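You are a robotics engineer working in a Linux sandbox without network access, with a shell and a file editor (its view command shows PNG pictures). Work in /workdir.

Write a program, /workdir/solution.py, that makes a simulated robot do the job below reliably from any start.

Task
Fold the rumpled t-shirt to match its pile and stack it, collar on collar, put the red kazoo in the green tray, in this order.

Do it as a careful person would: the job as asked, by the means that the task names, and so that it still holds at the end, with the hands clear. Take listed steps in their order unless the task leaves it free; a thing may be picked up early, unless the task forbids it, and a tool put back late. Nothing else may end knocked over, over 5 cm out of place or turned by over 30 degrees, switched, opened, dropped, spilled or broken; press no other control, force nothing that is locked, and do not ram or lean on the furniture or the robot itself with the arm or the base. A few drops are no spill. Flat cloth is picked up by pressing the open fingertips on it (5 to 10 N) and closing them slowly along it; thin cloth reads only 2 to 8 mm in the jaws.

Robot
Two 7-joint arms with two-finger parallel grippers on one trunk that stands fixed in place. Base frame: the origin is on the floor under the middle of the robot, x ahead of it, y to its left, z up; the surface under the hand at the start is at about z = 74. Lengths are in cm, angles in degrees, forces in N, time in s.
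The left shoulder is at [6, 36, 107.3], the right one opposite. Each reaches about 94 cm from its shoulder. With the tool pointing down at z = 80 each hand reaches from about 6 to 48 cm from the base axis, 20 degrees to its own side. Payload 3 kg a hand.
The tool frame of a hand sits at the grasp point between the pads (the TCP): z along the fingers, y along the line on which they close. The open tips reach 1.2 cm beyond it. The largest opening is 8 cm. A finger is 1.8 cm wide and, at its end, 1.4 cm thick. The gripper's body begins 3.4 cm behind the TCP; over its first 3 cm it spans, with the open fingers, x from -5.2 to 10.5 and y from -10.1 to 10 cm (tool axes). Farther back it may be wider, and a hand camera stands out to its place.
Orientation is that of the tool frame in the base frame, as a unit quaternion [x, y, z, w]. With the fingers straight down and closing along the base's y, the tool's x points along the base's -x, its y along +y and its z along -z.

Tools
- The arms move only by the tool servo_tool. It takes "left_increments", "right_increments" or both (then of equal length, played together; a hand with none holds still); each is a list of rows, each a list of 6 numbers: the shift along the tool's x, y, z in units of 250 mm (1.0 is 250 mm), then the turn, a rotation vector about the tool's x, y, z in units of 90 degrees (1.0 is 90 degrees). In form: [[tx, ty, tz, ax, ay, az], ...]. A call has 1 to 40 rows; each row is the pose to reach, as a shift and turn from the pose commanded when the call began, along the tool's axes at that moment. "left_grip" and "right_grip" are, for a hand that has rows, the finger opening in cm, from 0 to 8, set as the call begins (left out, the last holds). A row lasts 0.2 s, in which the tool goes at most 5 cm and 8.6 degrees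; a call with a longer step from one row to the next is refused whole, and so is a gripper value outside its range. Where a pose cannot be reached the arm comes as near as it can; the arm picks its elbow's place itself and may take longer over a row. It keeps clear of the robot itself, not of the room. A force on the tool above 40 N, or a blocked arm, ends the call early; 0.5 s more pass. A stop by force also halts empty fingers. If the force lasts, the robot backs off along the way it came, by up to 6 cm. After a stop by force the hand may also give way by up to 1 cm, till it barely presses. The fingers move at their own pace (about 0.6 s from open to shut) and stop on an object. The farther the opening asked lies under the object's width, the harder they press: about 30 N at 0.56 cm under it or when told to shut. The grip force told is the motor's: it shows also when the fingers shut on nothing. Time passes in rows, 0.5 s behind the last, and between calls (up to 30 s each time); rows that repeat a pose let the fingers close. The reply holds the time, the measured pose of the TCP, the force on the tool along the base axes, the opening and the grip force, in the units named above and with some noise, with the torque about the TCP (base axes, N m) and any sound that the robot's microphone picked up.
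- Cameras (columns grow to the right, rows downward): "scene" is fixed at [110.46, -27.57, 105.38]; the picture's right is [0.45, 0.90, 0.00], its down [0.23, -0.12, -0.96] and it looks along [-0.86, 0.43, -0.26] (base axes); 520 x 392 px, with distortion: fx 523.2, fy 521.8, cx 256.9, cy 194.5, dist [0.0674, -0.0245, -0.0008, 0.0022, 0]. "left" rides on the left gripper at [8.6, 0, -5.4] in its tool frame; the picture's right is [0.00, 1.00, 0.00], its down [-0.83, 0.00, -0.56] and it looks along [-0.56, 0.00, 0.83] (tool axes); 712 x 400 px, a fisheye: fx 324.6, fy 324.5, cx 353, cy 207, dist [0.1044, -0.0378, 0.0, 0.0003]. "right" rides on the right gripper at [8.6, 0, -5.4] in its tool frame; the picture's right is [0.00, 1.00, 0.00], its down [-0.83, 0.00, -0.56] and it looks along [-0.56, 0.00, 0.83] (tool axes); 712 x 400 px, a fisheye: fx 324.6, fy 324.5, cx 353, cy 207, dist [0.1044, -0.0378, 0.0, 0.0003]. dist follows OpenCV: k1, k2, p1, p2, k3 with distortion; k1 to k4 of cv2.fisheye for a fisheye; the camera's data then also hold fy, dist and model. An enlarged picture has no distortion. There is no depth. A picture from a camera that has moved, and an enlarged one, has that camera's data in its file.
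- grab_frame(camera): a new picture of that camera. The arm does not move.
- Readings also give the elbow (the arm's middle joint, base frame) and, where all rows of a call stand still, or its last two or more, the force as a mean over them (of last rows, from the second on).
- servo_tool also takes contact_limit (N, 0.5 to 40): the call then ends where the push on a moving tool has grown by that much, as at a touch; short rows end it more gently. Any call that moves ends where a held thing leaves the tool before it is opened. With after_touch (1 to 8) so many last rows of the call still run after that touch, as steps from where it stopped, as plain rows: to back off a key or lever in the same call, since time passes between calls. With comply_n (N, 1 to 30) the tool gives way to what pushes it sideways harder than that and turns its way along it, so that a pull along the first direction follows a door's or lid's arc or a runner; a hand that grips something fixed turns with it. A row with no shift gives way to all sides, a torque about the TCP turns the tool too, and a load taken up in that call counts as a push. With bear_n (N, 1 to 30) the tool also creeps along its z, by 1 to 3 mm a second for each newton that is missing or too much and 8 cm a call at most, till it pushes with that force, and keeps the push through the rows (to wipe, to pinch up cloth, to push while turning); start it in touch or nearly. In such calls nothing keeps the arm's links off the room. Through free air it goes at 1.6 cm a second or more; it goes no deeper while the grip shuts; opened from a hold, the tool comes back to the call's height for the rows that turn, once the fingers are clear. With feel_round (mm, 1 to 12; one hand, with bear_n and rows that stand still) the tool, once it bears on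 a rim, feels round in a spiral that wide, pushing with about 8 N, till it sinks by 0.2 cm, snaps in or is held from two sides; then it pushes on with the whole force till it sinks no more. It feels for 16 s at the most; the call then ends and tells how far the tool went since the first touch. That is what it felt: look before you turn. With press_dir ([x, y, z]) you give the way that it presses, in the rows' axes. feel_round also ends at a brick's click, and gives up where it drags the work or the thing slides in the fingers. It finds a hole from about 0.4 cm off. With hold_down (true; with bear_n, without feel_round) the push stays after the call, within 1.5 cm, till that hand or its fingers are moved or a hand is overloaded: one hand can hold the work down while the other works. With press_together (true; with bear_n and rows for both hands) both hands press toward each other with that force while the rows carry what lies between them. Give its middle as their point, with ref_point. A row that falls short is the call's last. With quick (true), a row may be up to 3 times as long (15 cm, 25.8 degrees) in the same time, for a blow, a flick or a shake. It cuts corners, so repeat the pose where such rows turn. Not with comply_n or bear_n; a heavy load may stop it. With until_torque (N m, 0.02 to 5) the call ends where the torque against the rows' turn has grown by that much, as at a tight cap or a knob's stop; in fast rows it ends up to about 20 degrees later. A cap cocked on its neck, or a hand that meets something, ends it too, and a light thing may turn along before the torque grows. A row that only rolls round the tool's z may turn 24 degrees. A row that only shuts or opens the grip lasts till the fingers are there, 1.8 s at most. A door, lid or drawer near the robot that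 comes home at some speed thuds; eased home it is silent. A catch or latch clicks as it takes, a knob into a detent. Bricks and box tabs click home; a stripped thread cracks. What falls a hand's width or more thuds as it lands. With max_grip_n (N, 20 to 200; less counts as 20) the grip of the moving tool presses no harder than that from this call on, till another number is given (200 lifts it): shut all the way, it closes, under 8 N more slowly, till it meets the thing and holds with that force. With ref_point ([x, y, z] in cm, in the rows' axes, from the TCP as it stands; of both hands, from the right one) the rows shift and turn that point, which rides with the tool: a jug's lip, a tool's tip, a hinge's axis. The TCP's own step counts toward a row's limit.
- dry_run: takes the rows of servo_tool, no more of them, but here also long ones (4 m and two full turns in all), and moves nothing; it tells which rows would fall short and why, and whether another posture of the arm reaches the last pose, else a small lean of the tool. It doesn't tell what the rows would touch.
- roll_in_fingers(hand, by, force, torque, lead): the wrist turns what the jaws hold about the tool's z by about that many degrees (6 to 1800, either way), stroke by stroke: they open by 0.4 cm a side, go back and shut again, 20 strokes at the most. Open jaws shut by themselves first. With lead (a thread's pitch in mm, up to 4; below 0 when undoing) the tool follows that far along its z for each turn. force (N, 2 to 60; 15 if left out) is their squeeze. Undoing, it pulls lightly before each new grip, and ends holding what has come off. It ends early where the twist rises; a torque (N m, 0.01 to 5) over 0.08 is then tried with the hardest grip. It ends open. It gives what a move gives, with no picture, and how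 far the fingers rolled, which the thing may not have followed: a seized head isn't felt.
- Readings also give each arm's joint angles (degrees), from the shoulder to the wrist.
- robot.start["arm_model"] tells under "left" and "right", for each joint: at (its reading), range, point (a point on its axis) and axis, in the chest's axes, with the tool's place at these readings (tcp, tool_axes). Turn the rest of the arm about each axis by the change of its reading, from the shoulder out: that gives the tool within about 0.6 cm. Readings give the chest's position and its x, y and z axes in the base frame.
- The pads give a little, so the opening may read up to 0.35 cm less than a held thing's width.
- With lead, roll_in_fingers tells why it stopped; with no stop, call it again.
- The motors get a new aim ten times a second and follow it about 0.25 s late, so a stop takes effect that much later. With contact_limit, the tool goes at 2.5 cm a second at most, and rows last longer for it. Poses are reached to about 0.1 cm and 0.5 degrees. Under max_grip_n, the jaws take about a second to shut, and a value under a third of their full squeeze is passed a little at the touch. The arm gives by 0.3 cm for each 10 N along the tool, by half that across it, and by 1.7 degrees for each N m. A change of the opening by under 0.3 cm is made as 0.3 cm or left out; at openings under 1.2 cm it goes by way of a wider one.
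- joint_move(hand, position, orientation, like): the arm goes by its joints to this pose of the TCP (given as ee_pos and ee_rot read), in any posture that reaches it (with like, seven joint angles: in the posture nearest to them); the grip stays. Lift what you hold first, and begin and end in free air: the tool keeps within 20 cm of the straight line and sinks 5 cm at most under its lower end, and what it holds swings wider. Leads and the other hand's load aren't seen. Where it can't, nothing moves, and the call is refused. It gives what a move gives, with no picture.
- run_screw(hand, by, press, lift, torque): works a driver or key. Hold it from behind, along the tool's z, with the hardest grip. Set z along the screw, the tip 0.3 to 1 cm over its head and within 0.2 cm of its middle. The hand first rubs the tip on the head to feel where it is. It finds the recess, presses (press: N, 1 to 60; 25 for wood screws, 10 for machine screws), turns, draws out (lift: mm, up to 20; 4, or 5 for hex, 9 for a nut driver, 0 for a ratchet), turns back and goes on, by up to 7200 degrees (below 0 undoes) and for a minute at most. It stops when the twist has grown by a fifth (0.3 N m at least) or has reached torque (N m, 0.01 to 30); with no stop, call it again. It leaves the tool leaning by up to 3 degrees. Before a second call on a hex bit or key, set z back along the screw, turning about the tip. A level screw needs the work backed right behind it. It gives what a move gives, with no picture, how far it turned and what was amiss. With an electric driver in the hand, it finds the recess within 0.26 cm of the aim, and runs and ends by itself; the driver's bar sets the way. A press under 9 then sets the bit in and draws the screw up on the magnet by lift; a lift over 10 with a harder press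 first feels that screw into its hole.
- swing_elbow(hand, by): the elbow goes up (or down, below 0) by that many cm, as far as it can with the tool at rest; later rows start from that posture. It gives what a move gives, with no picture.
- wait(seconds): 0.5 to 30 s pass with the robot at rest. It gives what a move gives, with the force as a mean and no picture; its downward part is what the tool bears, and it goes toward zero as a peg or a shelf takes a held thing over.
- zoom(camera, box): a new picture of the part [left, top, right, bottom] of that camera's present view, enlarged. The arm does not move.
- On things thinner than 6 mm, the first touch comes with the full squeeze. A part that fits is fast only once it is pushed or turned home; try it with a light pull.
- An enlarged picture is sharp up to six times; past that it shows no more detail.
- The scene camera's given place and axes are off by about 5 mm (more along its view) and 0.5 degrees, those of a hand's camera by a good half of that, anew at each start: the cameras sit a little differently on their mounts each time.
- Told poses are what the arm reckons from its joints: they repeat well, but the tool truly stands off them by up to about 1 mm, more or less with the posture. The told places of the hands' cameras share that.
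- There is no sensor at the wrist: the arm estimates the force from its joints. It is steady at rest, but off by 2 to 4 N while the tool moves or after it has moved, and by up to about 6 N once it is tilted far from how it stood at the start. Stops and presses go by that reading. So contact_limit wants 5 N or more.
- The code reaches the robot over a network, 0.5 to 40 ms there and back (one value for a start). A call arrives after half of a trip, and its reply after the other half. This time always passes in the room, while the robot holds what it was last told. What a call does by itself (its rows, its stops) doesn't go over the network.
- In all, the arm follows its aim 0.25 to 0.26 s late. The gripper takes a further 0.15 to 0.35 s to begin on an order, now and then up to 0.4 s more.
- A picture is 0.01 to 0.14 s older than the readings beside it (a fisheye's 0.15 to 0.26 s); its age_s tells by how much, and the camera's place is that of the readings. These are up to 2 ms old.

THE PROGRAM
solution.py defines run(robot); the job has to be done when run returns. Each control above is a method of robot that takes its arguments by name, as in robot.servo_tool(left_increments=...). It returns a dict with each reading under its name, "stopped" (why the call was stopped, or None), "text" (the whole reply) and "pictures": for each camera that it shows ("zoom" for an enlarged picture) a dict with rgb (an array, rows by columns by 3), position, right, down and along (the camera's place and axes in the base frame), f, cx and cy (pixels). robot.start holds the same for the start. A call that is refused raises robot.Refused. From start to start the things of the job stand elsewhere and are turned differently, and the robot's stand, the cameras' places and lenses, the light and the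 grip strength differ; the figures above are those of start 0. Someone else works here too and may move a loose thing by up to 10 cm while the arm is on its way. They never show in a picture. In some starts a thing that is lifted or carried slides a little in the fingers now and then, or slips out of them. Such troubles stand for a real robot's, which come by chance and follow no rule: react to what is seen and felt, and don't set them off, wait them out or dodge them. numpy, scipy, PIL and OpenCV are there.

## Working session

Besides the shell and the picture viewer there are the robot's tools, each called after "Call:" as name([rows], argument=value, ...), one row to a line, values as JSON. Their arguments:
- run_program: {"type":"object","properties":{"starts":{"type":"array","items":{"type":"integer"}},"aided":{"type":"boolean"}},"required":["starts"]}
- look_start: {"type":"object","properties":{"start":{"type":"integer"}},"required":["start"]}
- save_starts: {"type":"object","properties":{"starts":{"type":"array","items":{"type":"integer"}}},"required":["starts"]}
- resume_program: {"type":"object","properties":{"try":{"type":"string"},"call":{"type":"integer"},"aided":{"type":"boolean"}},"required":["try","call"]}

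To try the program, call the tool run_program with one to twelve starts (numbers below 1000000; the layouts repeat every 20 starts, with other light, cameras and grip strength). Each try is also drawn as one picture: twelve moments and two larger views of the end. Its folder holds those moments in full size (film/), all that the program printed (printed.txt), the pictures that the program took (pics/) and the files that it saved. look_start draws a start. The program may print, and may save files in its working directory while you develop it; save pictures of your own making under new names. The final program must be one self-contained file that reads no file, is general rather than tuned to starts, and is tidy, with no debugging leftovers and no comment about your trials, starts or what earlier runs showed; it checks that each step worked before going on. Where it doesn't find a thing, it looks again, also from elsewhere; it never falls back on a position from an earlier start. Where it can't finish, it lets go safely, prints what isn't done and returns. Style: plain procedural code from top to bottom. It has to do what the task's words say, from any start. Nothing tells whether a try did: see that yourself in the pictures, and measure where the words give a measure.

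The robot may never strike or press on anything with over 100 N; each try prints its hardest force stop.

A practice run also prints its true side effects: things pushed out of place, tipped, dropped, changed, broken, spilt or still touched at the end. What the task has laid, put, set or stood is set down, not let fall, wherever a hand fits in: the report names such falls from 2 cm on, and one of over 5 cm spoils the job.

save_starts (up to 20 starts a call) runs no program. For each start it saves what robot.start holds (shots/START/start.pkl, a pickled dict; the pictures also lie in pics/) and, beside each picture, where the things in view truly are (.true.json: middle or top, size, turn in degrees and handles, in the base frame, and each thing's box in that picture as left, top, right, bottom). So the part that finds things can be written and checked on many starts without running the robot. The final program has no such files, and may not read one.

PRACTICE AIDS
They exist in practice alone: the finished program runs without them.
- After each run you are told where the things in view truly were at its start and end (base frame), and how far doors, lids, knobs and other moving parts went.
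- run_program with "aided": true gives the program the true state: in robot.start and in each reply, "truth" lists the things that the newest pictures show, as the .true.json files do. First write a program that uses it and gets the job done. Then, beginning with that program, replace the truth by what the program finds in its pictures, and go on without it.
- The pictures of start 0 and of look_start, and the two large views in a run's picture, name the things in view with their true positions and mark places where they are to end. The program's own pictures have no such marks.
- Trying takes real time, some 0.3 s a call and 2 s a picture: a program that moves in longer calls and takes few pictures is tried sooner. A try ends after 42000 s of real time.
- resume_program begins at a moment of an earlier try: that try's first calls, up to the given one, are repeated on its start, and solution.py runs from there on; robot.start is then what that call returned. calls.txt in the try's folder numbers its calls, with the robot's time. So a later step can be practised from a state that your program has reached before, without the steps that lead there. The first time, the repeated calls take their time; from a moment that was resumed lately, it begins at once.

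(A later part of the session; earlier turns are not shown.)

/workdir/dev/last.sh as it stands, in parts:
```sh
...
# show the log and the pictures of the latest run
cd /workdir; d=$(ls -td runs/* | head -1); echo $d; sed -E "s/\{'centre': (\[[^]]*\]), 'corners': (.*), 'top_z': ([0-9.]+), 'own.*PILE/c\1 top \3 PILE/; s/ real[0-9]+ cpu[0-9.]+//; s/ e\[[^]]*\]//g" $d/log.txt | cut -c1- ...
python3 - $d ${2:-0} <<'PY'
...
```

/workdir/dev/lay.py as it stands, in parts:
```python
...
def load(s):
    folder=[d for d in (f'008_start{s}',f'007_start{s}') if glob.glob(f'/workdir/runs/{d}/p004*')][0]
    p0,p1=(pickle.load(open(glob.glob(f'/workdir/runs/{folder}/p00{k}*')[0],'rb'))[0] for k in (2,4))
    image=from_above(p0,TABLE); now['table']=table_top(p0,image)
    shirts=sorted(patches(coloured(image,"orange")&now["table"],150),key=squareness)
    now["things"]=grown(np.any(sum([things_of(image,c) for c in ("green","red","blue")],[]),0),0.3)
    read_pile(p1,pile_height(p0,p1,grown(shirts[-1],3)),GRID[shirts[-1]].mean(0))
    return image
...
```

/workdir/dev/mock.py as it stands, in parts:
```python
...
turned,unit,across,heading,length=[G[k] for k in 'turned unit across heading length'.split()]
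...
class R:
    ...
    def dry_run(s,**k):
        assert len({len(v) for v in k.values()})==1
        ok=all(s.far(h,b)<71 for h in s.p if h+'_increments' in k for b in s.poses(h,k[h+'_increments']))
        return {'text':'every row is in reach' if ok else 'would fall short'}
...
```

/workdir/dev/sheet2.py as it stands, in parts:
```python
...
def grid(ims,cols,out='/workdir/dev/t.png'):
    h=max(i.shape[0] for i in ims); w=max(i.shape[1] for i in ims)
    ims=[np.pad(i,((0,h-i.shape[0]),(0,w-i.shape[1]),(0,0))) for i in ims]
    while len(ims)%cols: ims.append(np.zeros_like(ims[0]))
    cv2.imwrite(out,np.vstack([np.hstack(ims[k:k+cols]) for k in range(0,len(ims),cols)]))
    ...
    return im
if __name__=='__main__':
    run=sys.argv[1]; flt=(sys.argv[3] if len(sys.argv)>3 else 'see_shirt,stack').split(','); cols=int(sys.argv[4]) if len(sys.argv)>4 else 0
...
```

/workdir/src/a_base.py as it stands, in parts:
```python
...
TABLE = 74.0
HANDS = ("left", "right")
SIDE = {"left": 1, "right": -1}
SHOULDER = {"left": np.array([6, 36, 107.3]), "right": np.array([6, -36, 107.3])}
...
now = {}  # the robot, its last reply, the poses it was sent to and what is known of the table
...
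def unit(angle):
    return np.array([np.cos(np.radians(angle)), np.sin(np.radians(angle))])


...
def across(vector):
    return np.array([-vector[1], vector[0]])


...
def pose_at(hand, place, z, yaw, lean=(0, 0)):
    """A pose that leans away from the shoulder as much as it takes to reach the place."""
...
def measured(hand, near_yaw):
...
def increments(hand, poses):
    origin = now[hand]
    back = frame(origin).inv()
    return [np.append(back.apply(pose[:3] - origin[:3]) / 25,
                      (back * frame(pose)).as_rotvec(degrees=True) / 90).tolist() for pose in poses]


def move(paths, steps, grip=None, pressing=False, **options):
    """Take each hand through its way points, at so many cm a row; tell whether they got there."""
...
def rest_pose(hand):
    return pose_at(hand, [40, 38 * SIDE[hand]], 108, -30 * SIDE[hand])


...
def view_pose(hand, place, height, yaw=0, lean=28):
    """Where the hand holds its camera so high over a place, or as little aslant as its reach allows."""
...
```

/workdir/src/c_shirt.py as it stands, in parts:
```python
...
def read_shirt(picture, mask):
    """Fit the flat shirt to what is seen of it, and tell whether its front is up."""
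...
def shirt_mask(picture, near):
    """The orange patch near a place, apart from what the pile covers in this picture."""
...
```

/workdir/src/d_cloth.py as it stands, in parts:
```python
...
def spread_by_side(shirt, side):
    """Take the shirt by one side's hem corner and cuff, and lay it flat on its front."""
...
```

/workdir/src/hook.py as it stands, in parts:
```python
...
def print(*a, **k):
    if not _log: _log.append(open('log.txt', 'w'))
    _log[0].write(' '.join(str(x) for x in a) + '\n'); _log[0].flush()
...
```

View /workdir/dev/t.png

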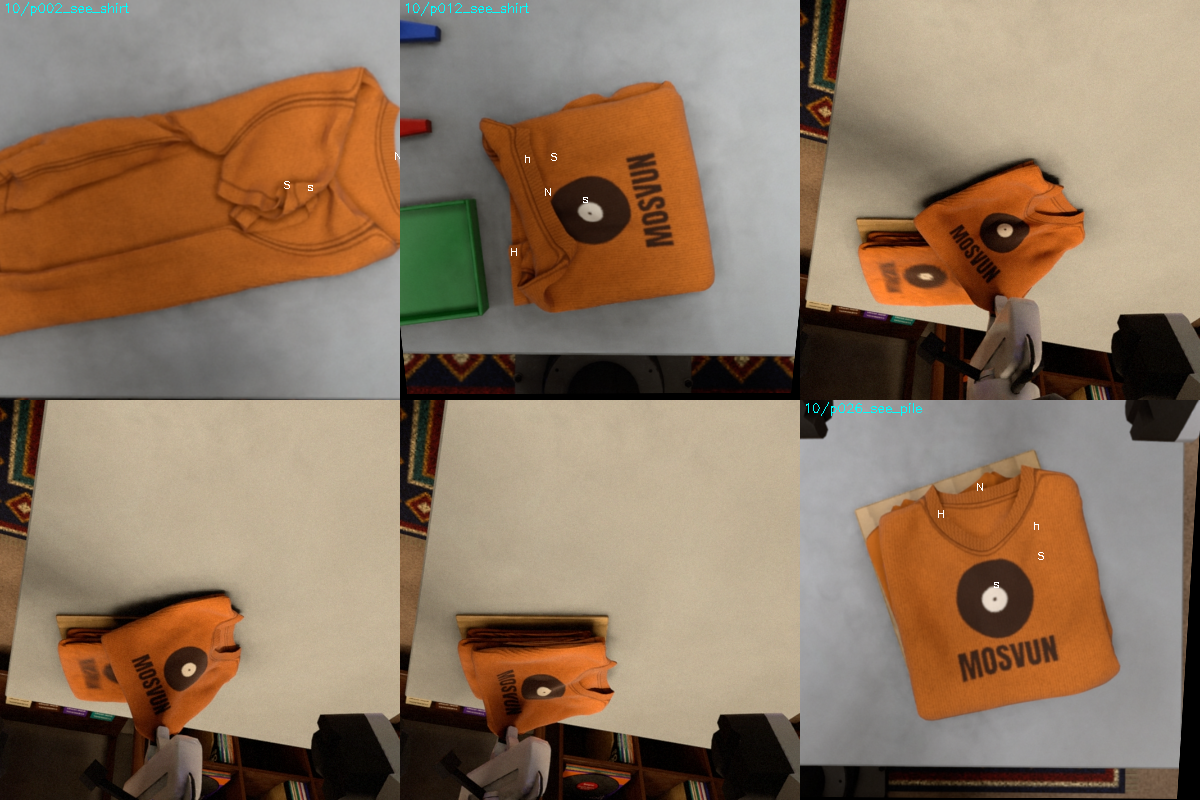

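```bash
cd /workdir; f(){ sed -E "s/\{'centre': (\[[^]]*\]), 'corners': (.*), 'top_z': ([0-9.]+), 'own.*PILE/c\1 top \3 PILE/; s/ real[0-9]+ cpu[0-9.]+//" $1; }; f runs/008_start9/log.txt | grep -A40 "strip" | cut -c1-200 | head -50; python3 - <<'EOF'
import glob,pickle
exec(open('/workdir/dev/sheet2.py').read().split("if __name__")[0])
ims=[]
for s,n in ((8,6),(9,6)):
    fs=[f for f in sorted(glob.glob(f'/workdir/runs/008_start{s}/p*.pkl')) if any(k in f for k in('kazoo','look'))][1:1+n]
    for f in fs:
        pic,T,H=pickle.load(open(f,'rb')); print(f[-30:],[(t['name'],t['centre'],t.get('yaw')) for t in T if 'red' in t['name']])
        im=cv2.resize(pic['rgb'][...,::-1],(498,280)).copy(); cv2.putText(im,f.split('start')[1],(3,14),0,0.5,(255,255,0),1); ims.append(im)
grid(ims,3)
EOF
```

```text
  strip [ 46.7 -24. ] 81.5 42.5 [[-9.3, -9.5, -9.8, -9.9, -9.9, -9.8, -9.8, -9.5, -9.4, -9.5, -9.6, -9.5], [9.6, 9.7, 9.8, 9.8, 9.8, 9.6, 9.4, 9.4, 9.5, 9.6, 9.9, 9.6]]
  half variant 0 {'left': array([52.07751753, 12.09485551])}
FOLD FAILED
[48] t116.9 n4 see_shirt l[40.0, 37.9, 107.9] e[-0.0, -0.1, -0.1] F[-1.2, 0.5, 0.6] g7.96/0.0 r[50.0, -3.0, 128.0] e[0.1, -0.2, -0.1] F[-0.8, 1.5, 0.2] g7.99/0.0  
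[49] PIC see_shirt cpu 0.0 {'centre': [50.3, -1.4, 74.8], 'corners': [[45.1, 18.3, 75.0], [38.0, -22.5, 75.1], [55.5, -24.1, 75.3], [61.7, 13.5, 75.1]], 'top_z': 77.7, 'own_corners': [[50.4, -22.2, 76
[50] t120.9 n7  r[40.0, -38.3, 108.0] e[0.0, -0.3, 0.0] F[-0.5, 1.8, 1.3] g7.99/0.0  
[51] t122.4 n5 look<find<put_kazoo_in_tray l[39.9, 24.6, 103.1] e[-0.0, -0.1, -0.1] F[-0.7, 0.1, 1.7] g7.96/0.1  
[52] PIC look<find<put_kazoo_in_tray cpu 0.0 {'centre': [50.3, -1.4, 74.8], 'corners': [[45.1, 18.3, 75.0], [38.0, -22.5, 75.1], [55.5, -24.1, 75.3], [61.7, 13.5, 75.1]], 'top_z': 77.7, 'own_corners':
[53] PIC put_kazoo_in_tray cpu 0.1 {'centre': [50.3, -1.4, 74.8], 'corners': [[45.1, 18.3, 75.0], [38.0, -22.5, 75.1], [55.5, -24.1, 75.3], [61.7, 13.5, 75.1]], 'top_z': 77.7, 'own_corners': [[50.4, -
[54] t125.1 n11 pick_kazoo<put_kazoo_in_tray l[39.7, -26.3, 91.2] e[0.2, 4.2, 1.2] F[-1.1, -0.9, -0.6] g4.56/0.0  
[55] t127.6 n10 look<find<put_kazoo_in_tray l[36.8, 23.2, 103.0] e[0.1, 0.1, -0.2] F[-1.1, -1.0, -0.1] g7.96/0.1  
[56] PIC look<find<put_kazoo_in_tray cpu 0.0 {'centre': [50.3, -1.4, 74.8], 'corners': [[45.1, 18.3, 75.0], [38.0, -22.5, 75.1], [55.5, -24.1, 75.3], [61.7, 13.5, 75.1]], 'top_z': 77.7, 'own_corners':
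[57] PIC put_kazoo_in_tray cpu 0.1 {'centre': [50.3, -1.4, 74.8], 'corners': [[45.1, 18.3, 75.0], [38.0, -22.5, 75.1], [55.5, -24.1, 75.3], [61.7, 13.5, 75.1]], 'top_z': 77.7, 'own_corners': [[50.4, -
[58] t130.4 n11 pick_kazoo<put_kazoo_in_tray l[39.2, -25.8, 91.2] e[-0.3, 4.8, 1.2] F[-1.3, 0.2, 1.3] g4.56/0.0  
[59] t133.0 n10 look<find<put_kazoo_in_tray l[36.8, 23.2, 103.2] e[0.0, 0.1, 0.0] F[-0.4, 0.2, 0.6] g7.96/0.1  
[60] PIC look<find<put_kazoo_in_tray cpu 0.0 {'centre': [50.3, -1.4, 74.8], 'corners': [[45.1, 18.3, 75.0], [38.0, -22.5, 75.1], [55.5, -24.1, 75.3], [61.7, 13.5, 75.1]], 'top_z': 77.7, 'own_corners':
[61] PIC put_kazoo_in_tray cpu 0.1 {'centre': [50.3, -1.4, 74.8], 'corners': [[45.1, 18.3, 75.0], [38.0, -22.5, 75.1], [55.5, -24.1, 75.3], [61.7, 13.5, 75.1]], 'top_z': 77.7, 'own_corners': [[50.4, -
[62] t135.9 n11 pick_kazoo<put_kazoo_in_tray l[40.0, -26.5, 90.9] e[-0.1, 3.9, 0.9] F[-1.4, -1.0, 0.4] g4.56/0.0  
[63] t138.4 n10 look<find<put_kazoo_in_tray l[36.7, 23.2, 103.2] e[-0.2, 0.0, 0.1] F[-1.0, -0.2, 0.7] g7.96/0.1  
[64] PIC look<find<put_kazoo_in_tray cpu 0.0 {'centre': [50.3, -1.4, 74.8], 'corners': [[45.1, 18.3, 75.0], [38.0, -22.5, 75.1], [55.5, -24.1, 75.3], [61.7, 13.5, 75.1]], 'top_z': 77.7, 'own_corners':
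[65] PIC put_kazoo_in_tray cpu 0.1 {'centre': [50.3, -1.4, 74.8], 'corners': [[45.1, 18.3, 75.0], [38.0, -22.5, 75.1], [55.5, -24.1, 75.3], [61.7, 13.5, 75.1]], 'top_z': 77.7, 'own_corners': [[50.4, -
[66] t141.8 n11 pick_kazoo<put_kazoo_in_tray l[40.3, -26.7, 90.9] e[-0.2, 3.4, 0.9] F[-0.6, 0.2, 0.4] g4.56/0.0  
[67] t144.3 n10 look<find<put_kazoo_in_tray l[36.9, 23.2, 103.1] e[0.1, 0.0, -0.1] F[-1.4, -0.9, 1.1] g7.96/0.1  
[68] PIC look<find<put_kazoo_in_tray cpu 0.0 {'centre': [50.3, -1.4, 74.8], 'corners': [[45.1, 18.3, 75.0], [38.0, -22.5, 75.1], [55.5, -24.1, 75.3], [61.7, 13.5, 75.1]], 'top_z': 77.7, 'own_corners':
[69] PIC put_kazoo_in_tray cpu 0.1 {'centre': [50.3, -1.4, 74.8], 'corners': [[45.1, 18.3, 75.0], [38.0, -22.5, 75.1], [55.5, -24.1, 75.3], [61.7, 13.5, 75.1]], 'top_z': 77.7, 'own_corners': [[50.4, -
[70] t147.1 n11 pick_kazoo<put_kazoo_in_tray l[39.4, -25.9, 91.1] e[-0.3, 4.5, 1.1] F[-0.6, 0.6, 0.3] g4.56/0.0  
Traceback (most recent call last):
  File "solution.py", line 1208, in run
    try: _run(Spy(robot))
         ~~~~^^^^^^^^^^^^
  File "solution.py", line 1166, in run
    put_kazoo_in_tray()
    ~~~~~~~~~~~~~~~~~^^
  File "solution.py", line 1146, in put_kazoo_in_tray
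    raise Failed("the red kazoo is not in the green tray")
<run_path>.Failed: the red kazoo is not in the green tray

/runs/008_start8/p042_look.pkl [('red kazoo', [50.8, 24.4, 75.3], -91.0)]
rt8/p043_put_kazoo_in_tray.pkl [('red kazoo', [50.8, 24.4, 75.3], -91.0)]
008_start8/p045_pick_kazoo.pkl [('red kazoo', [50.8, 24.4, 75.3], -91.0)]
/runs/008_start8/p050_look.pkl [('red kazoo', [53.8, 29.1, 75.3], -90.0)]
rt8/p051_put_kazoo_in_tray.pkl [('red kazoo', [53.8, 29.1, 75.3], -90.0)]
008_start8/p053_pick_kazoo.pkl [('red kazoo', [53.8, 29.1, 75.3], -90.0)]
/runs/008_start9/p052_look.pkl [('red kazoo', [44.9, 26.8, 75.3], -70.0)]
rt9/p053_put_kazoo_in_tray.pkl [('red kazoo', [44.9, 26.8, 75.3], -70.0)]
/runs/008_start9/p056_look.pkl [('red kazoo', [44.9, 26.8, 75.3], -70.0)]
rt9/p057_put_kazoo_in_tray.pkl [('red kazoo', [44.9, 26.8, 75.3], -70.0)]
/runs/008_start9/p060_look.pkl [('red kazoo', [44.9, 26.8, 75.3], -70.0)]
rt9/p061_put_kazoo_in_tray.pkl [('red kazoo', [44.9, 26.8, 75.3], -70.0)]
```

View /workdir/dev/t.png

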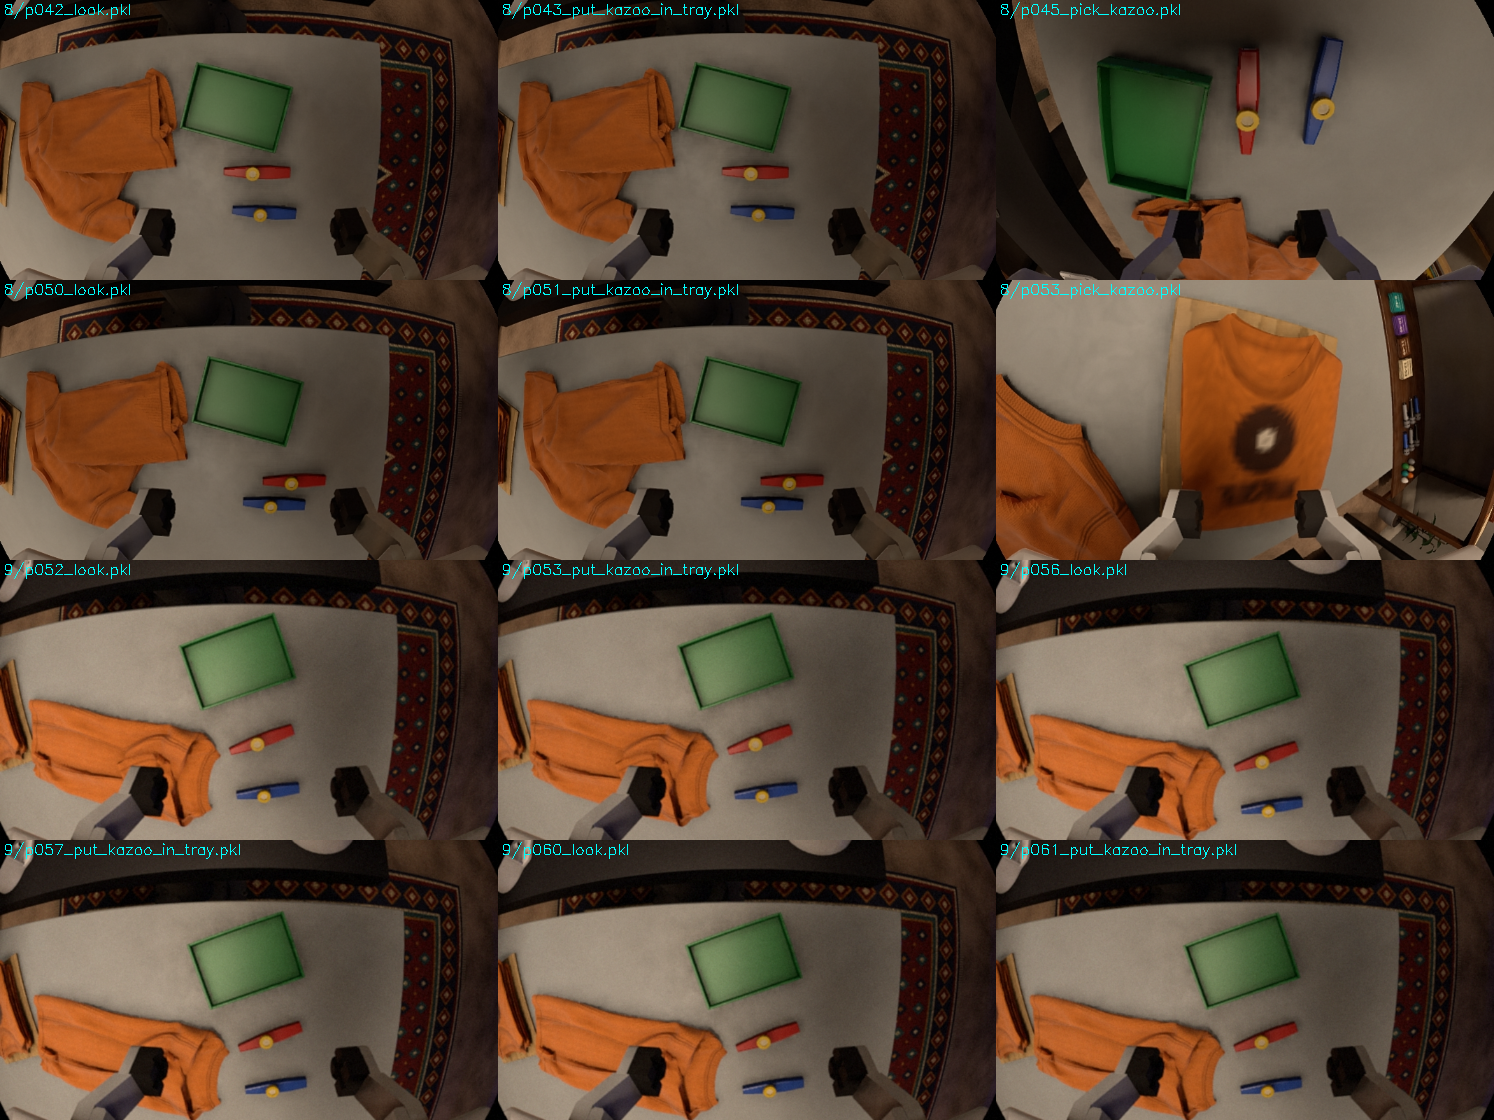

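```bash
cd /workdir; cat dev/mock.py; cat > dev/e4.py <<'EOF'
import glob,pickle,sys,numpy as np,cv2
for f in ('a_base','b_table','c_shirt','d_cloth','d_fold'): exec(open(f'/workdir/src/{f}.py').read())
now.update(pickle.load(open('/workdir/dev/states.pkl','rb'))[8])
pic,T,H=pickle.load(open('/workdir/runs/008_start8/p031_see_shirt.pkl','rb')); now.update(H)
shirt=read_shirt(pic,shirt_mask(pic,np.array([47,-8])))
def choose(options,then=None):
    for h,o in options.items(): print(h,np.round(o,1), 'middle', heading(o[0][:2]-SHOULDER[h][:2])-45*SIDE[h])
spread_by_side(shirt,-1); print(H)
EOF
python3 dev/e4.py
```

```text
"""Origami mock: checks row limits, reach and geometry; renders pictures from a table map."""
import glob,sys,os,pickle,json,numpy as np,cv2
from scipy.spatial.transform import Rotation as Rot
n=int(sys.argv[1]); seed=int(sys.argv[2]) if len(sys.argv)>2 else n
PSLIP=float(sys.argv[3]) if len(sys.argv)>3 else 0
d=f'/tmp/mock_start{n}'; os.system(f'rm -rf {d}'); os.makedirs(d); os.chdir(d)
G={}; exec(open('/workdir/solution.py').read(),G)
turned,unit,across,heading,length=[G[k] for k in 'turned unit across heading length'.split()]
rng=np.random.default_rng(seed)
K=10; X0=np.array([0.,-120.]); SH=(1200,2000)
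def cells(p): return np.round((np.asarray(p)-X0)[...,::-1]*K).astype(np.int32)
# material
uv=np.stack(np.meshgrid(np.arange(-25,25,0.07),np.arange(0,42,0.07),indexing='ij'),-1).reshape(-1,2)
def tex(front):
    im=np.zeros((440,520,3),np.uint8); c=lambda p:np.round((np.asarray(p,float)+[26,1])*10).astype(np.int32)
    cv2.fillPoly(im,[c(G['OUTLINE'])],(165,80,22))
    for l in G['SEAMS']:
        for k in (1,-1): cv2.polylines(im,[c(np.array(l)*[k,1])],False,(130,60,16),2)
    if front:
        cv2.circle(im,tuple(c(G['PRINT']).tolist()),36,(45,22,12),-1); cv2.circle(im,tuple(c(G['PRINT']).tolist()),11,(200,190,180),-1)
        cv2.rectangle(im,tuple(c([-4.7,22.8]).tolist()),tuple(c([4.7,25.2]).tolist()),(80,38,14),-1)
    return im
TF,TB=tex(1),tex(0); ij=np.round((uv+[26,1])*10).astype(int); keep=TF[ij[:,1],ij[:,0],0]>0; uv,ij=uv[keep],ij[keep]
CF,CB=TF[ij[:,1],ij[:,0]],TB[ij[:,1],ij[:,0]]
def rect(c,a,l,w): return c+turned(np.array([[1,1],[1,-1],[-1,-1],[-1,1]])*[l/2,w/2],a)
class R:
    class Refused(Exception): pass
    def __init__(s):
        s.start=pickle.load(open(f'/workdir/shots/{n}/start.pkl','rb')); s.t=0; s.npic=0
        T={t['name']:t for t in sorted(sum([pickle.load(open(f,'rb'))[1] for f in glob.glob(f'/workdir/runs/007_start{n}/p00*')],[]),key=lambda t:t.get('centre',[0,0,0])[2])}
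        s.T=T; s.p={h:(np.array(s.start[h+'_ee_pos']),Rot.from_quat(s.start[h+'_ee_rot'])) for h in ('left','right')}
        s.gap={h:8 for h in s.p}; s.held={}; s.track={h:[] for h in s.p}
        p0=pickle.load(open(glob.glob(f'/workdir/runs/007_start{n}/p002*')[0],'rb'))[0]
        s.table=cv2.boxPoints(cv2.minAreaRect(np.float32(G['GRID'][G['table_top'](p0,G['from_above'](p0,74))])))
        s.front=np.full(len(uv),rng.random()<.5); s.xy=turned((uv-[0,21])*[-1 if s.front[0] else 1,1]*[-1,1],rng.uniform(0,360)); s.layer=np.zeros(len(uv))
        for k in range(2): s.fold(s.xy.mean(0),unit(rng.uniform(0,360)))
        s.xy+=np.array(T['orange t-shirt']['centre'][:2])-s.xy.mean(0); s.onpile=False
    def fold(s,o,nrm):
        m=(s.xy-o)@nrm<0; s.xy[m]-=2*np.outer((s.xy[m]-o)@nrm,nrm); s.front[m]^=True; s.layer[m]=2*s.layer.max()+1-s.layer[m]
    def rep(s):
        r=dict(stopped=s.stop,text='',time_s=round(s.t,1),pictures={})
        for h,(p,Q) in s.p.items(): r.update({h+'_ee_pos':p.tolist(),h+'_ee_rot':Q.as_quat().tolist(),h+'_ft_force':[0,0,8],h+'_finger_gap':s.gap[h],h+'_finger_force':1})
        return r
    stop=None
    def poses(s,h,rows):
        p0,Q0=s.p[h]; return [(p0+Q0.apply(np.array(r[:3])*25),Q0*Rot.from_rotvec(np.array(r[3:])*90,degrees=True)) for r in rows]
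    def far(s,h,b):
        f=b[1].apply([0,0,1]); return G['wrist_distance'](h,b[0],unit(heading(f))*np.degrees(np.arccos(np.clip(-f[2],-1,1))))
    def dry_run(s,**k):
        assert len({len(v) for v in k.values()})==1
        ok=all(s.far(h,b)<71 for h in s.p if h+'_increments' in k for b in s.poses(h,k[h+'_increments']))
        return {'text':'every row is in reach' if ok else 'would fall short'}
    def servo_tool(s,**k):
        s.stop=None; hs=[h for h in s.p if h+'_increments' in k]; P={h:s.poses(h,k[h+'_increments']) for h in hs}
        assert len({len(v) for v in P.values()})==1 and len(P[hs[0]])<=40
        rel={}
        for h in hs:
            g=k.get(h+'_grip')
            if g is None: continue
            assert 0<=g<=8
            p=s.p[h][0]
            if g>0:
                if h in s.held: rel[h]=s.held.pop(h)
                s.gap[h]=g
            elif s.gap[h]>1:
                dd=length(s.xy-p[:2]); kz=s.T['red kazoo']
                if length(np.array(kz['centre'][:2])-p[:2])<2: s.held[h]='kazoo'; s.gap[h]=2.2; s.kyaw=kz['yaw']-heading(s.p[h][1].apply([1,0,0]))
                elif dd.min()<0.5 and p[2]<82: c=np.flatnonzero(dd<0.5); s.held[h]=c[s.layer[c].argmin()]; s.gap[h]=0.3; s.track[h]=[p]
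                else: s.gap[h]=0; print('MISS',h,p)
        if rel: s.release(rel)
        for i in range(len(P[hs[0]])):
            for h in hs:
                a,b=s.p[h],P[h][i]; m=3 if k.get('quick') else 1
                assert np.linalg.norm(b[0]-a[0])<=5*m and np.degrees((a[1].inv()*b[1]).magnitude())<=8.6*m,(a,b)
                if s.far(h,b)>70.5: print('   FAR',h,b[0].round(),round(s.far(h,b)))
                s.p[h]=b; s.track[h].append(b[0])
                if h in s.held and rng.random()<PSLIP: print('SLIP'); s.release({h:s.held.pop(h)}); s.gap[h]=0; s.stop='slip'
            s.t+=0.2
            D=length(s.p['left'][0]-s.p['right'][0])
            if D<16: print('   CLOSE',round(D))
            if len(s.held)==2 and 'contact_limit' in k and D>length(uv[s.held['left']]-uv[s.held['right']])+1: s.stop='touch'
            if s.stop: break
        s.t+=0.5
        return s.rep()
    def release(s,rel):
        h=next(iter(rel))
        if isinstance(rel[h],str):
            s.T['red kazoo']['centre'][:2]=s.p[h][0][:2]; s.T['red kazoo']['yaw']=s.kyaw+heading(s.p[h][1].apply([1,0,0])); print('kazoo at',s.p[h][0].round(1),round(s.T['red kazoo']['yaw']%180),'tray',s.T['green tray']); return
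        tr={h:np.array(s.track[h]) for h in rel}; top=tr[h][:,2].max(); a=np.mean([t[0,:2] for t in tr.values()],0); b=np.mean([t[-1,:2] for t in tr.values()],0)
        if top<74+24: 
            if length(b-a)>3: s.fold((a+b)/2+0.75*unit(heading(b-a)),unit(heading(b-a)))
            print('FOLD',a.round(1),b.round(1)); return
        trail=unit(heading(np.mean([t[np.flatnonzero(t[:,2]>top-1)[-1],:2] for t in tr.values()],0)-b))
        if len(rel)==2:
            m=(uv[rel['left']]+uv[rel['right']])/2; e=unit(heading(uv[rel['left']]-uv[rel['right']])); f=across(e)*np.sign((uv.mean(0)-m)@across(e))
            E=unit(heading(tr['left'][-1]-tr['right'][-1])); F=across(E)*np.sign(trail@across(E))
            s.xy=b+np.outer((uv-m)@e,E)+np.outer((uv-m)@f,F); s.layer[:]=0
            # back up when the map keeps handedness (as the template's own axes)
            s.front[:]=((across(e)@f)*(across(E)@F)<0); print('LAID',uv[rel['left']].round(),uv[rel['right']].round(),'front',s.front[0],s.xy.mean(0).round())
            if length(uv[rel['left']]-uv[rel['right']])>40 or rng.random()<0.0: s.fold(b+3*F,F)
        else:
            e=unit(heading(s.xy.mean(0)-s.xy[rel[h]])); loc=turned(s.xy-s.xy[rel[h]],-heading(e))
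            turn=abs(G['wrap'](s.yaws(h)[0])) if 0 else 0
            if not s.onpile: loc[:,1]*=-1; s.front^=True; s.layer=s.layer.max()-s.layer
            s.xy=b+turned(loc,heading(trail)); s.onpile=tr[h][-1,2]>80 and length(s.xy.mean(0)-s.T['folded orange t-shirt']['centre'][:2])<12
            print('SET',s.onpile,(s.xy.min(0)+s.xy.max(0))/2,s.T['folded orange t-shirt']['centre'])
    def drawn(s):
        xy=s.xy; h=[h for h in s.held if not isinstance(s.held[h],str)]
        if len(h)==1 and s.p[h[0]][0][2]<90 and max(p[2] for p in s.track[h[0]])>110:
            t=np.array(s.track[h[0]]); e=unit(heading(t[t[:,2].argmax(),:2]-t[-1,:2])); m=uv[s.held[h[0]]]
            f=unit(heading(uv.mean(0)-m)); s.xy=xy=t[-1,:2]+np.outer(length(uv-m)*0.88,e)+np.outer((uv-m)@across(f)*0.3,across(e))
        return xy
    def render(s,pic):
        H,W=pic['rgb'].shape[:2]; u,v=np.meshgrid((np.arange(W)-pic['cx'])/pic['f'],(np.arange(H)-pic['cy'])/pic['f'])
        if pic.get('model')=='fisheye':
            r=np.hypot(u,v)+1e-9; th=np.linspace(0,1.3,500); a=np.interp(r,th*np.polyval([*pic['dist'][::-1],1],th**2),th); u,v=u*np.tan(a)/r,v*np.tan(a)/r
        ray=u[...,None]*pic['right']+v[...,None]*pic['down']+np.array(pic['along'])
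        out=np.zeros((H,W,3),np.uint8)+np.uint8([120,80,50])
        def plane(z,im):
            t=(z-pic['position'][2])/np.minimum(ray[...,2],-1e-3); m=((pic['position'][:2]+ray[...,:2]*t[...,None]-X0)[...,::-1]*K).astype(np.float32)
            w=cv2.remap(im,m,None,cv2.INTER_NEAREST); out[w.any(-1)]=w[w.any(-1)]
        def new(): return np.zeros(SH+(3,),np.uint8)
        im=new(); cv2.fillPoly(im,[cells(s.table)],(125,125,125)); P=s.T['folded orange t-shirt']; pc=np.array(P['centre'][:2]); pa=P['yaw']+90
        cv2.fillPoly(im,[cells(rect(pc,pa,24,21))],(150,120,75)); plane(74,im)
        def shirt(z):
            im=new(); xy=s.drawn(); o=np.argsort(s.layer,kind='stable'); c=np.clip(cells(xy[o]),0,[1999,1199]); im[c[:,1],c[:,0]]=np.where(s.front[o,None],CF[o],CB[o])
            e=~im.any(-1); im[e]=cv2.morphologyEx(im,cv2.MORPH_CLOSE,np.ones((3,3),np.uint8))[e]; plane(z,im)
        if not s.onpile: shirt(74.4)
        im=new()
        for name,col in (('green tray',(40,130,60)),('blue kazoo',(30,60,170)),('red kazoo',(170,30,30))):
            if name not in s.T: continue
            t=s.T[name]
            if 'kazoo' in s.held.values() and name=='red kazoo': continue
            cv2.fillPoly(im,[cells(rect(np.array(t.get('centre',t.get('top'))[:2]),t['yaw'],*t['size'][:2]))],col)
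        plane(75.2,im)
        im=new(); m=(abs(uv[:,0])<9.4)&(uv[:,1]>19); c=cells(pc+turned((uv[m]-[0,30.2])[:,::-1],pa)); im[c[:,1],c[:,0]]=CF[m]; plane(78.9,cv2.morphologyEx(im,cv2.MORPH_CLOSE,np.ones((3,3),np.uint8)))
        if s.onpile: shirt(80.7)
        s.npic+=1; cv2.imwrite(f'm{s.npic:02d}.png',out[...,::-1])
        return np.clip(cv2.GaussianBlur(out,(0,0),0.6)+rng.normal(0,1.5,out.shape),0,255).astype(np.uint8)
    def cam(s,camera):
        pic=dict(s.start['pictures'][camera]); p,Q=s.p[camera]
        pic.update(position=p+Q.apply([8.6,0,-5.4]),right=Q.apply([0,1,0]),down=Q.apply([-.829,0,-.559]),along=Q.apply([-.559,0,.829])); return pic
    def grab_frame(s,camera):
        pic=s.cam(camera); pic['rgb']=s.render(pic); r=s.rep(); r['pictures']={camera:pic}; return r
    def zoom(s,camera,box):
        assert box[2]>box[0]+5 and box[3]>box[1]+5,box
        pic=s.cam(camera); b=np.array(box,float); c=((b[:2]+b[2:])/2-[pic['cx'],pic['cy']])/pic['f']; half=(b[2:]-b[:2])/2/pic['f']
        a=np.linalg.norm(c)+1e-9; al=np.sin(a)*(c[0]*pic['right']+c[1]*pic['down'])/a+np.cos(a)*pic['along']; dn=np.cross(al,pic['right']); dn/=np.linalg.norm(dn)
        f=min(356/np.tan(half[0]),300/np.tan(half[1])); W,H=(2*f*np.tan(half)).astype(int)
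        pic=dict(position=pic['position'],along=al,down=dn,right=np.cross(dn,al),f=f,cx=W/2,cy=H/2,rgb=np.zeros((H,W,3)))
        pic['rgb']=s.render(pic); r=s.rep(); r['pictures']={'zoom':pic}; return r
    def wait(s,seconds): s.t+=seconds; return s.rep()
r=R(); G['run'](r); print('T',round(r.t,1),'pics',r.npic)
if os.path.exists('log.txt'): os.system("grep -v '^\\[' log.txt | cut -c1-250")
right [[ 64.4  -0.2  75.3 162.2  -0.    0. ]
 [ 64.4  -0.2  75.3 162.2  -9.5   3.1]
 [ 64.4  -0.2  75.3 162.2   9.5  -3.1]] middle 76.54164907558376
left [[ 38.7   8.1  75.3 -17.8   0.   -0. ]
 [ 38.7   8.1  75.3 -17.8   9.5  -3.1]
 [ 38.7   8.1  75.3 -17.8  -9.5   3.1]] middle -85.48494874038934
{'left': array([ 40.,  38., 108., -30.,   0.,   0.]), 'right': array([ 55.18821828,  -9.4       , 128.07649504,   0.        ,
       -14.        ,   0.        ])}
```

```bash
cd /workdir; grep -H -E "left the tool|heard" runs/*/log.txt runs/*/printed.txt | cut -c1-330; f(){ sed -E "s/\{'centre': (\[[^]]*\]), 'corners': (.*), 'top_z': ([0-9.]+), 'own.*PILE/c\1 top \3 PILE/; s/ real[0-9]+ cpu[0-9.]+//" $1; }; f runs/008_start1/log.txt | grep -A8 "packet" | cut -c1-330; python3 dev/sheet2.py 008 0,1,3,5,6,7,9,10 see_shirt 0 150 32
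```

```text
runs/006_start10/log.txt:[21] t=39.0 n9 real 94 l:[50.0, 7.2, 116.0] e[-0.02, 0.03, 0.01],0.2 F[-0.5, -0.2, -0.9] g0.0/22.2 r:[50.0, -30.8, 116.0] e[0.03, 0.02, 0.0],0.2 F[-0.1, -1.0, -0.3] g0.42/31.4 stopped in row 9 (left hand): the held thing left the tool; the commanded pose is now the measured one 
runs/008_start1/log.txt:[73] t149.4 n5 real6 cpu0.0 pick_kazoo<put_kazoo_in_tray l[51.0, 24.6, 86.5] e[-0.1, 0.2, -1.1] F[1.2, -0.9, -1.9] g0.0/16.8 ['stopped in row 5 (left hand): the held thing left the tool; the commanded pose is now the measured one'] STOP
runs/008_start2/log.txt:[69] t158.8 n5 real6 cpu0.0 pick_kazoo<put_kazoo_in_tray l[59.4, 5.3, 87.6] e[0.1, -0.2, 0.1] F[-1.5, -1.1, -0.2] g1.58/0.1 ['heard: thud', 'stopped in row 5 (left hand): the held thing left the tool; the commanded pose is now the measured one'] STOP
  packet [ 59.5 -29.4] 19.2 19.7 -79.6 fill 0.93
  carry None
FOLD FAILED
[62] t136.6 n6 see_shirt l[39.8, 38.0, 108.0] e[-0.2, 0.0, 0.0] F[0.6, -1.2, -1.1] g8.0/0.1 r[60.2, -29.6, 128.0] e[0.0, -0.1, -0.1] F[-0.4, 0.9, -0.2] g7.94/0.0  
[63] PIC see_shirt cpu 0.0 {'centre': [59.7, -28.5, 75.4], 'corners': [[67.3, -18.8, 75.2], [50.9, -21.5, 75.5], [53.5, -38.6, 74.5], [70.6, -35.5, 74.8]], 'top_z': 79.4, 'own_corners': [[57.1, -36.3, 76.5], [61.6, -34.6, 77.8], [56.5, -31.1, 75.9], [61.5, -28.1, 74.7]], 'lies_open': 0.25, 'neck': [62.3, -38.5, 74.2]}
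[64] t138.5 n5  r[60.1, -29.6, 134.9] e[20.1, 8.4, 26.9] F[-0.2, 1.8, -0.3] g7.94/0.0  
[65] t140.0 n5 look<find<put_kazoo_in_tray l[45.1, 22.2, 103.2] e[-0.2, 0.1, 0.0] F[1.4, -2.2, -1.2] g8.0/0.1  
[66] PIC look<find<put_kazoo_in_tray cpu 0.0 {'centre': [59.7, -28.5, 75.4], 'corners': [[67.3, -18.8, 75.2], [50.9, -21.5, 75.5], [53.5, -38.6, 74.5], [70.6, -35.5, 74.8]], 'top_z': 79.4, 'own_corners': [[57.1, -36.3, 76.5], [61.6, -34.6, 77.8], [56.5, -31.1, 75.9], [61.5, -28.1, 74.7]], 'lies_open': 0.25, 'neck': [62.3, -38.5,
[67] PIC put_kazoo_in_tray cpu 0.1 {'centre': [59.7, -28.5, 75.4], 'corners': [[67.3, -18.8, 75.2], [50.9, -21.5, 75.5], [53.5, -38.6, 74.5], [70.6, -35.5, 74.8]], 'top_z': 79.4, 'own_corners': [[57.1, -36.3, 76.5], [61.6, -34.6, 77.8], [56.5, -31.1, 75.9], [61.5, -28.1, 74.7]], 'lies_open': 0.25, 'neck': [62.3, -38.5, 74.2]}
```

View /workdir/dev/t.png

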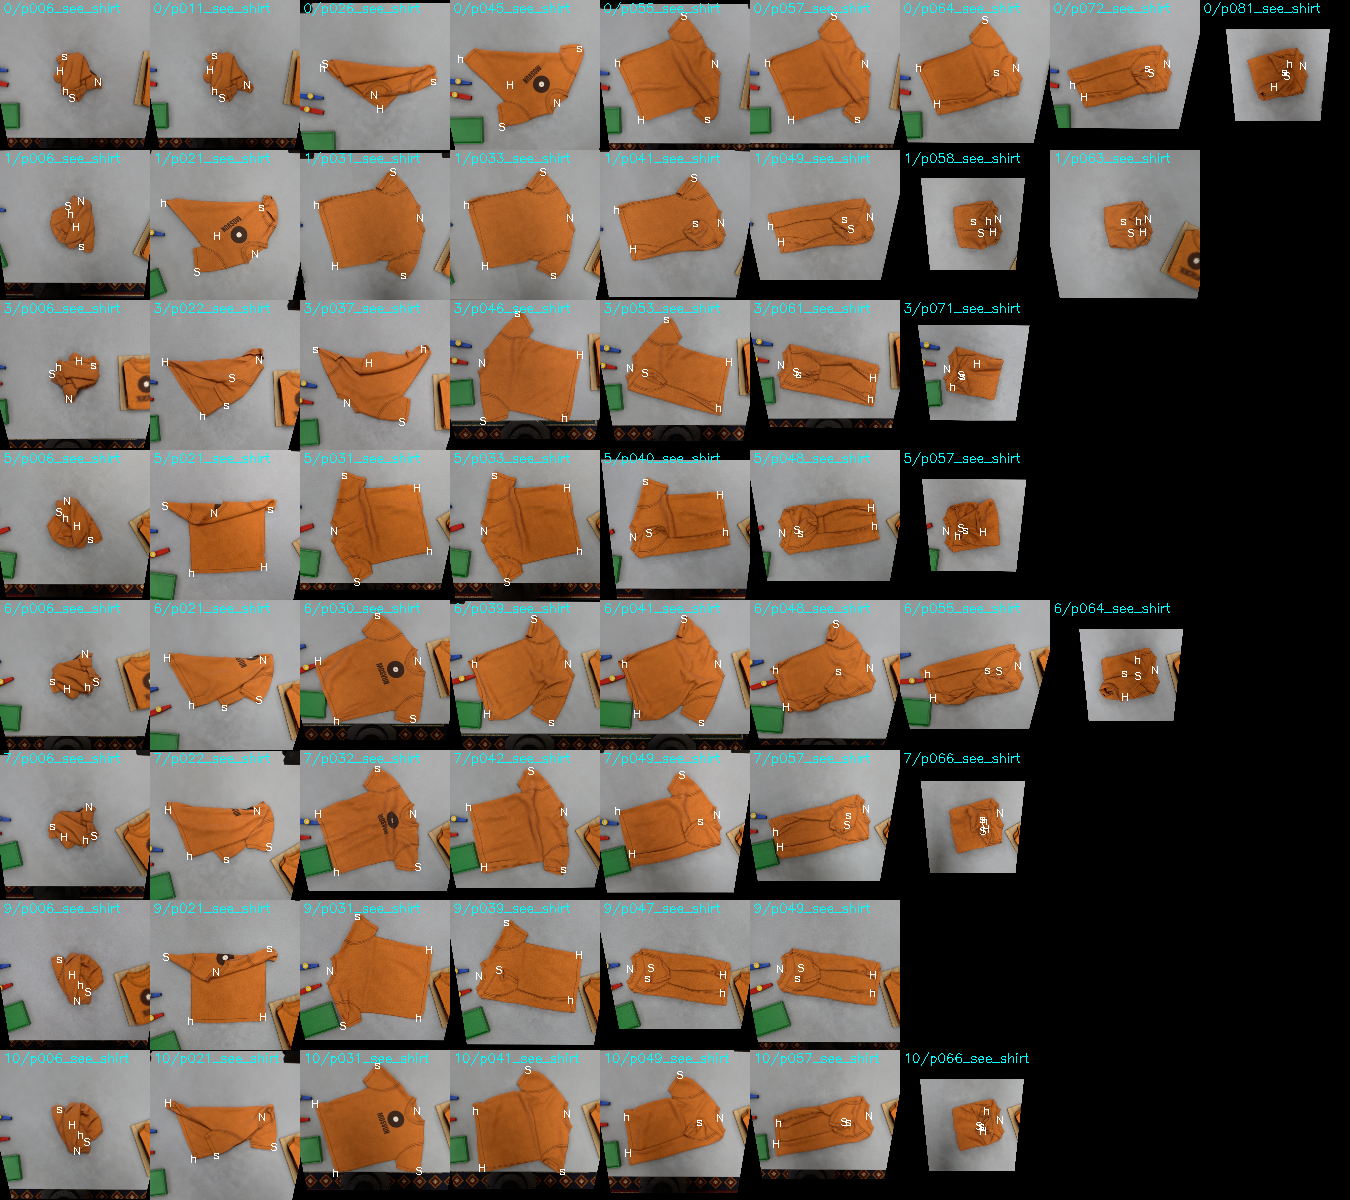

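```bash
cd /workdir; cat > src/probe.py <<'EOF'


def run(robot):
    import os, time
    me = int(os.getcwd().split('start')[-1].split('_')[0])
    now.update(robot=robot, reply=robot.start)
    now.update({hand: measured(hand, 0) for hand in HANDS})
    move({"left": [rest_pose("left")] * 3, "right": [view_pose("right", np.array([52., -10]), 58, lean=22)] * 3}, 9, grip=5)
    cases = [(c, a) for c in ((48, -28), (56, -30), (62, -38), (50, -20), (64, -48)) for a in (-100, -88, -76, -62)]
    cases += [(c, a) for c in ((46, 16), (54, 12), (52, 2), (62, -6)) for a in (62, 76, 88, 100)]
    out = open('probe.txt', 'w')
    for collar, angle in cases[me::12]:
        up = unit(angle)
        spots = [np.array(collar) + 7.5 * k * across(up) for k in (1, -1)]
        spots.sort(key=lambda s: s[0])
        for far in HANDS:
            near = HANDS[far == "left"]
            line = heading(spots[1] - spots[0])
            text = ''
            for skew in (0, 20, 40, 55):
                text += f' | {skew}:'
                for leans in ((8, 8), (18, 18), (18, 0), (0, 18)):
                    away = line + skew * SIDE[far]
                    poses = {far: np.array([*spots[1], TABLE + 1.3, away + 180 * -SIDE[far], *(-leans[1] * unit(away))]),
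                             near: np.array([*spots[0], TABLE + 1.3, away, *(leans[0] * unit(away))])}
                    paths = {}
                    for hand, pose in poses.items():
                        paths[hand] = [pose + [0, 13 * SIDE[hand], 20, 0, 0, 0], pose + [0, 0, 13, 0, 0, 0], pose]
                        paths[hand] += [pose_at(hand, pose[:2] - part * 38 * up, z, pose[3], pose[4:]) for part, z in ((0.2, 83), (0.5, 90), (0.8, 83), (1, 77.4))]
                    t = robot.dry_run(**{hand + "_increments": increments(hand, paths[hand]) for hand in HANDS})["text"]
                    text += 'x' if 'short' in t else 'O'
                    print(collar, angle, far, skew, leans, t[:400].replace('\n', ' '), file=out, flush=True)
            print(collar, angle, 'far', far, text)
EOF
cat src/a_base.py src/probe.py > solution.py
```

```text
(no output)
```

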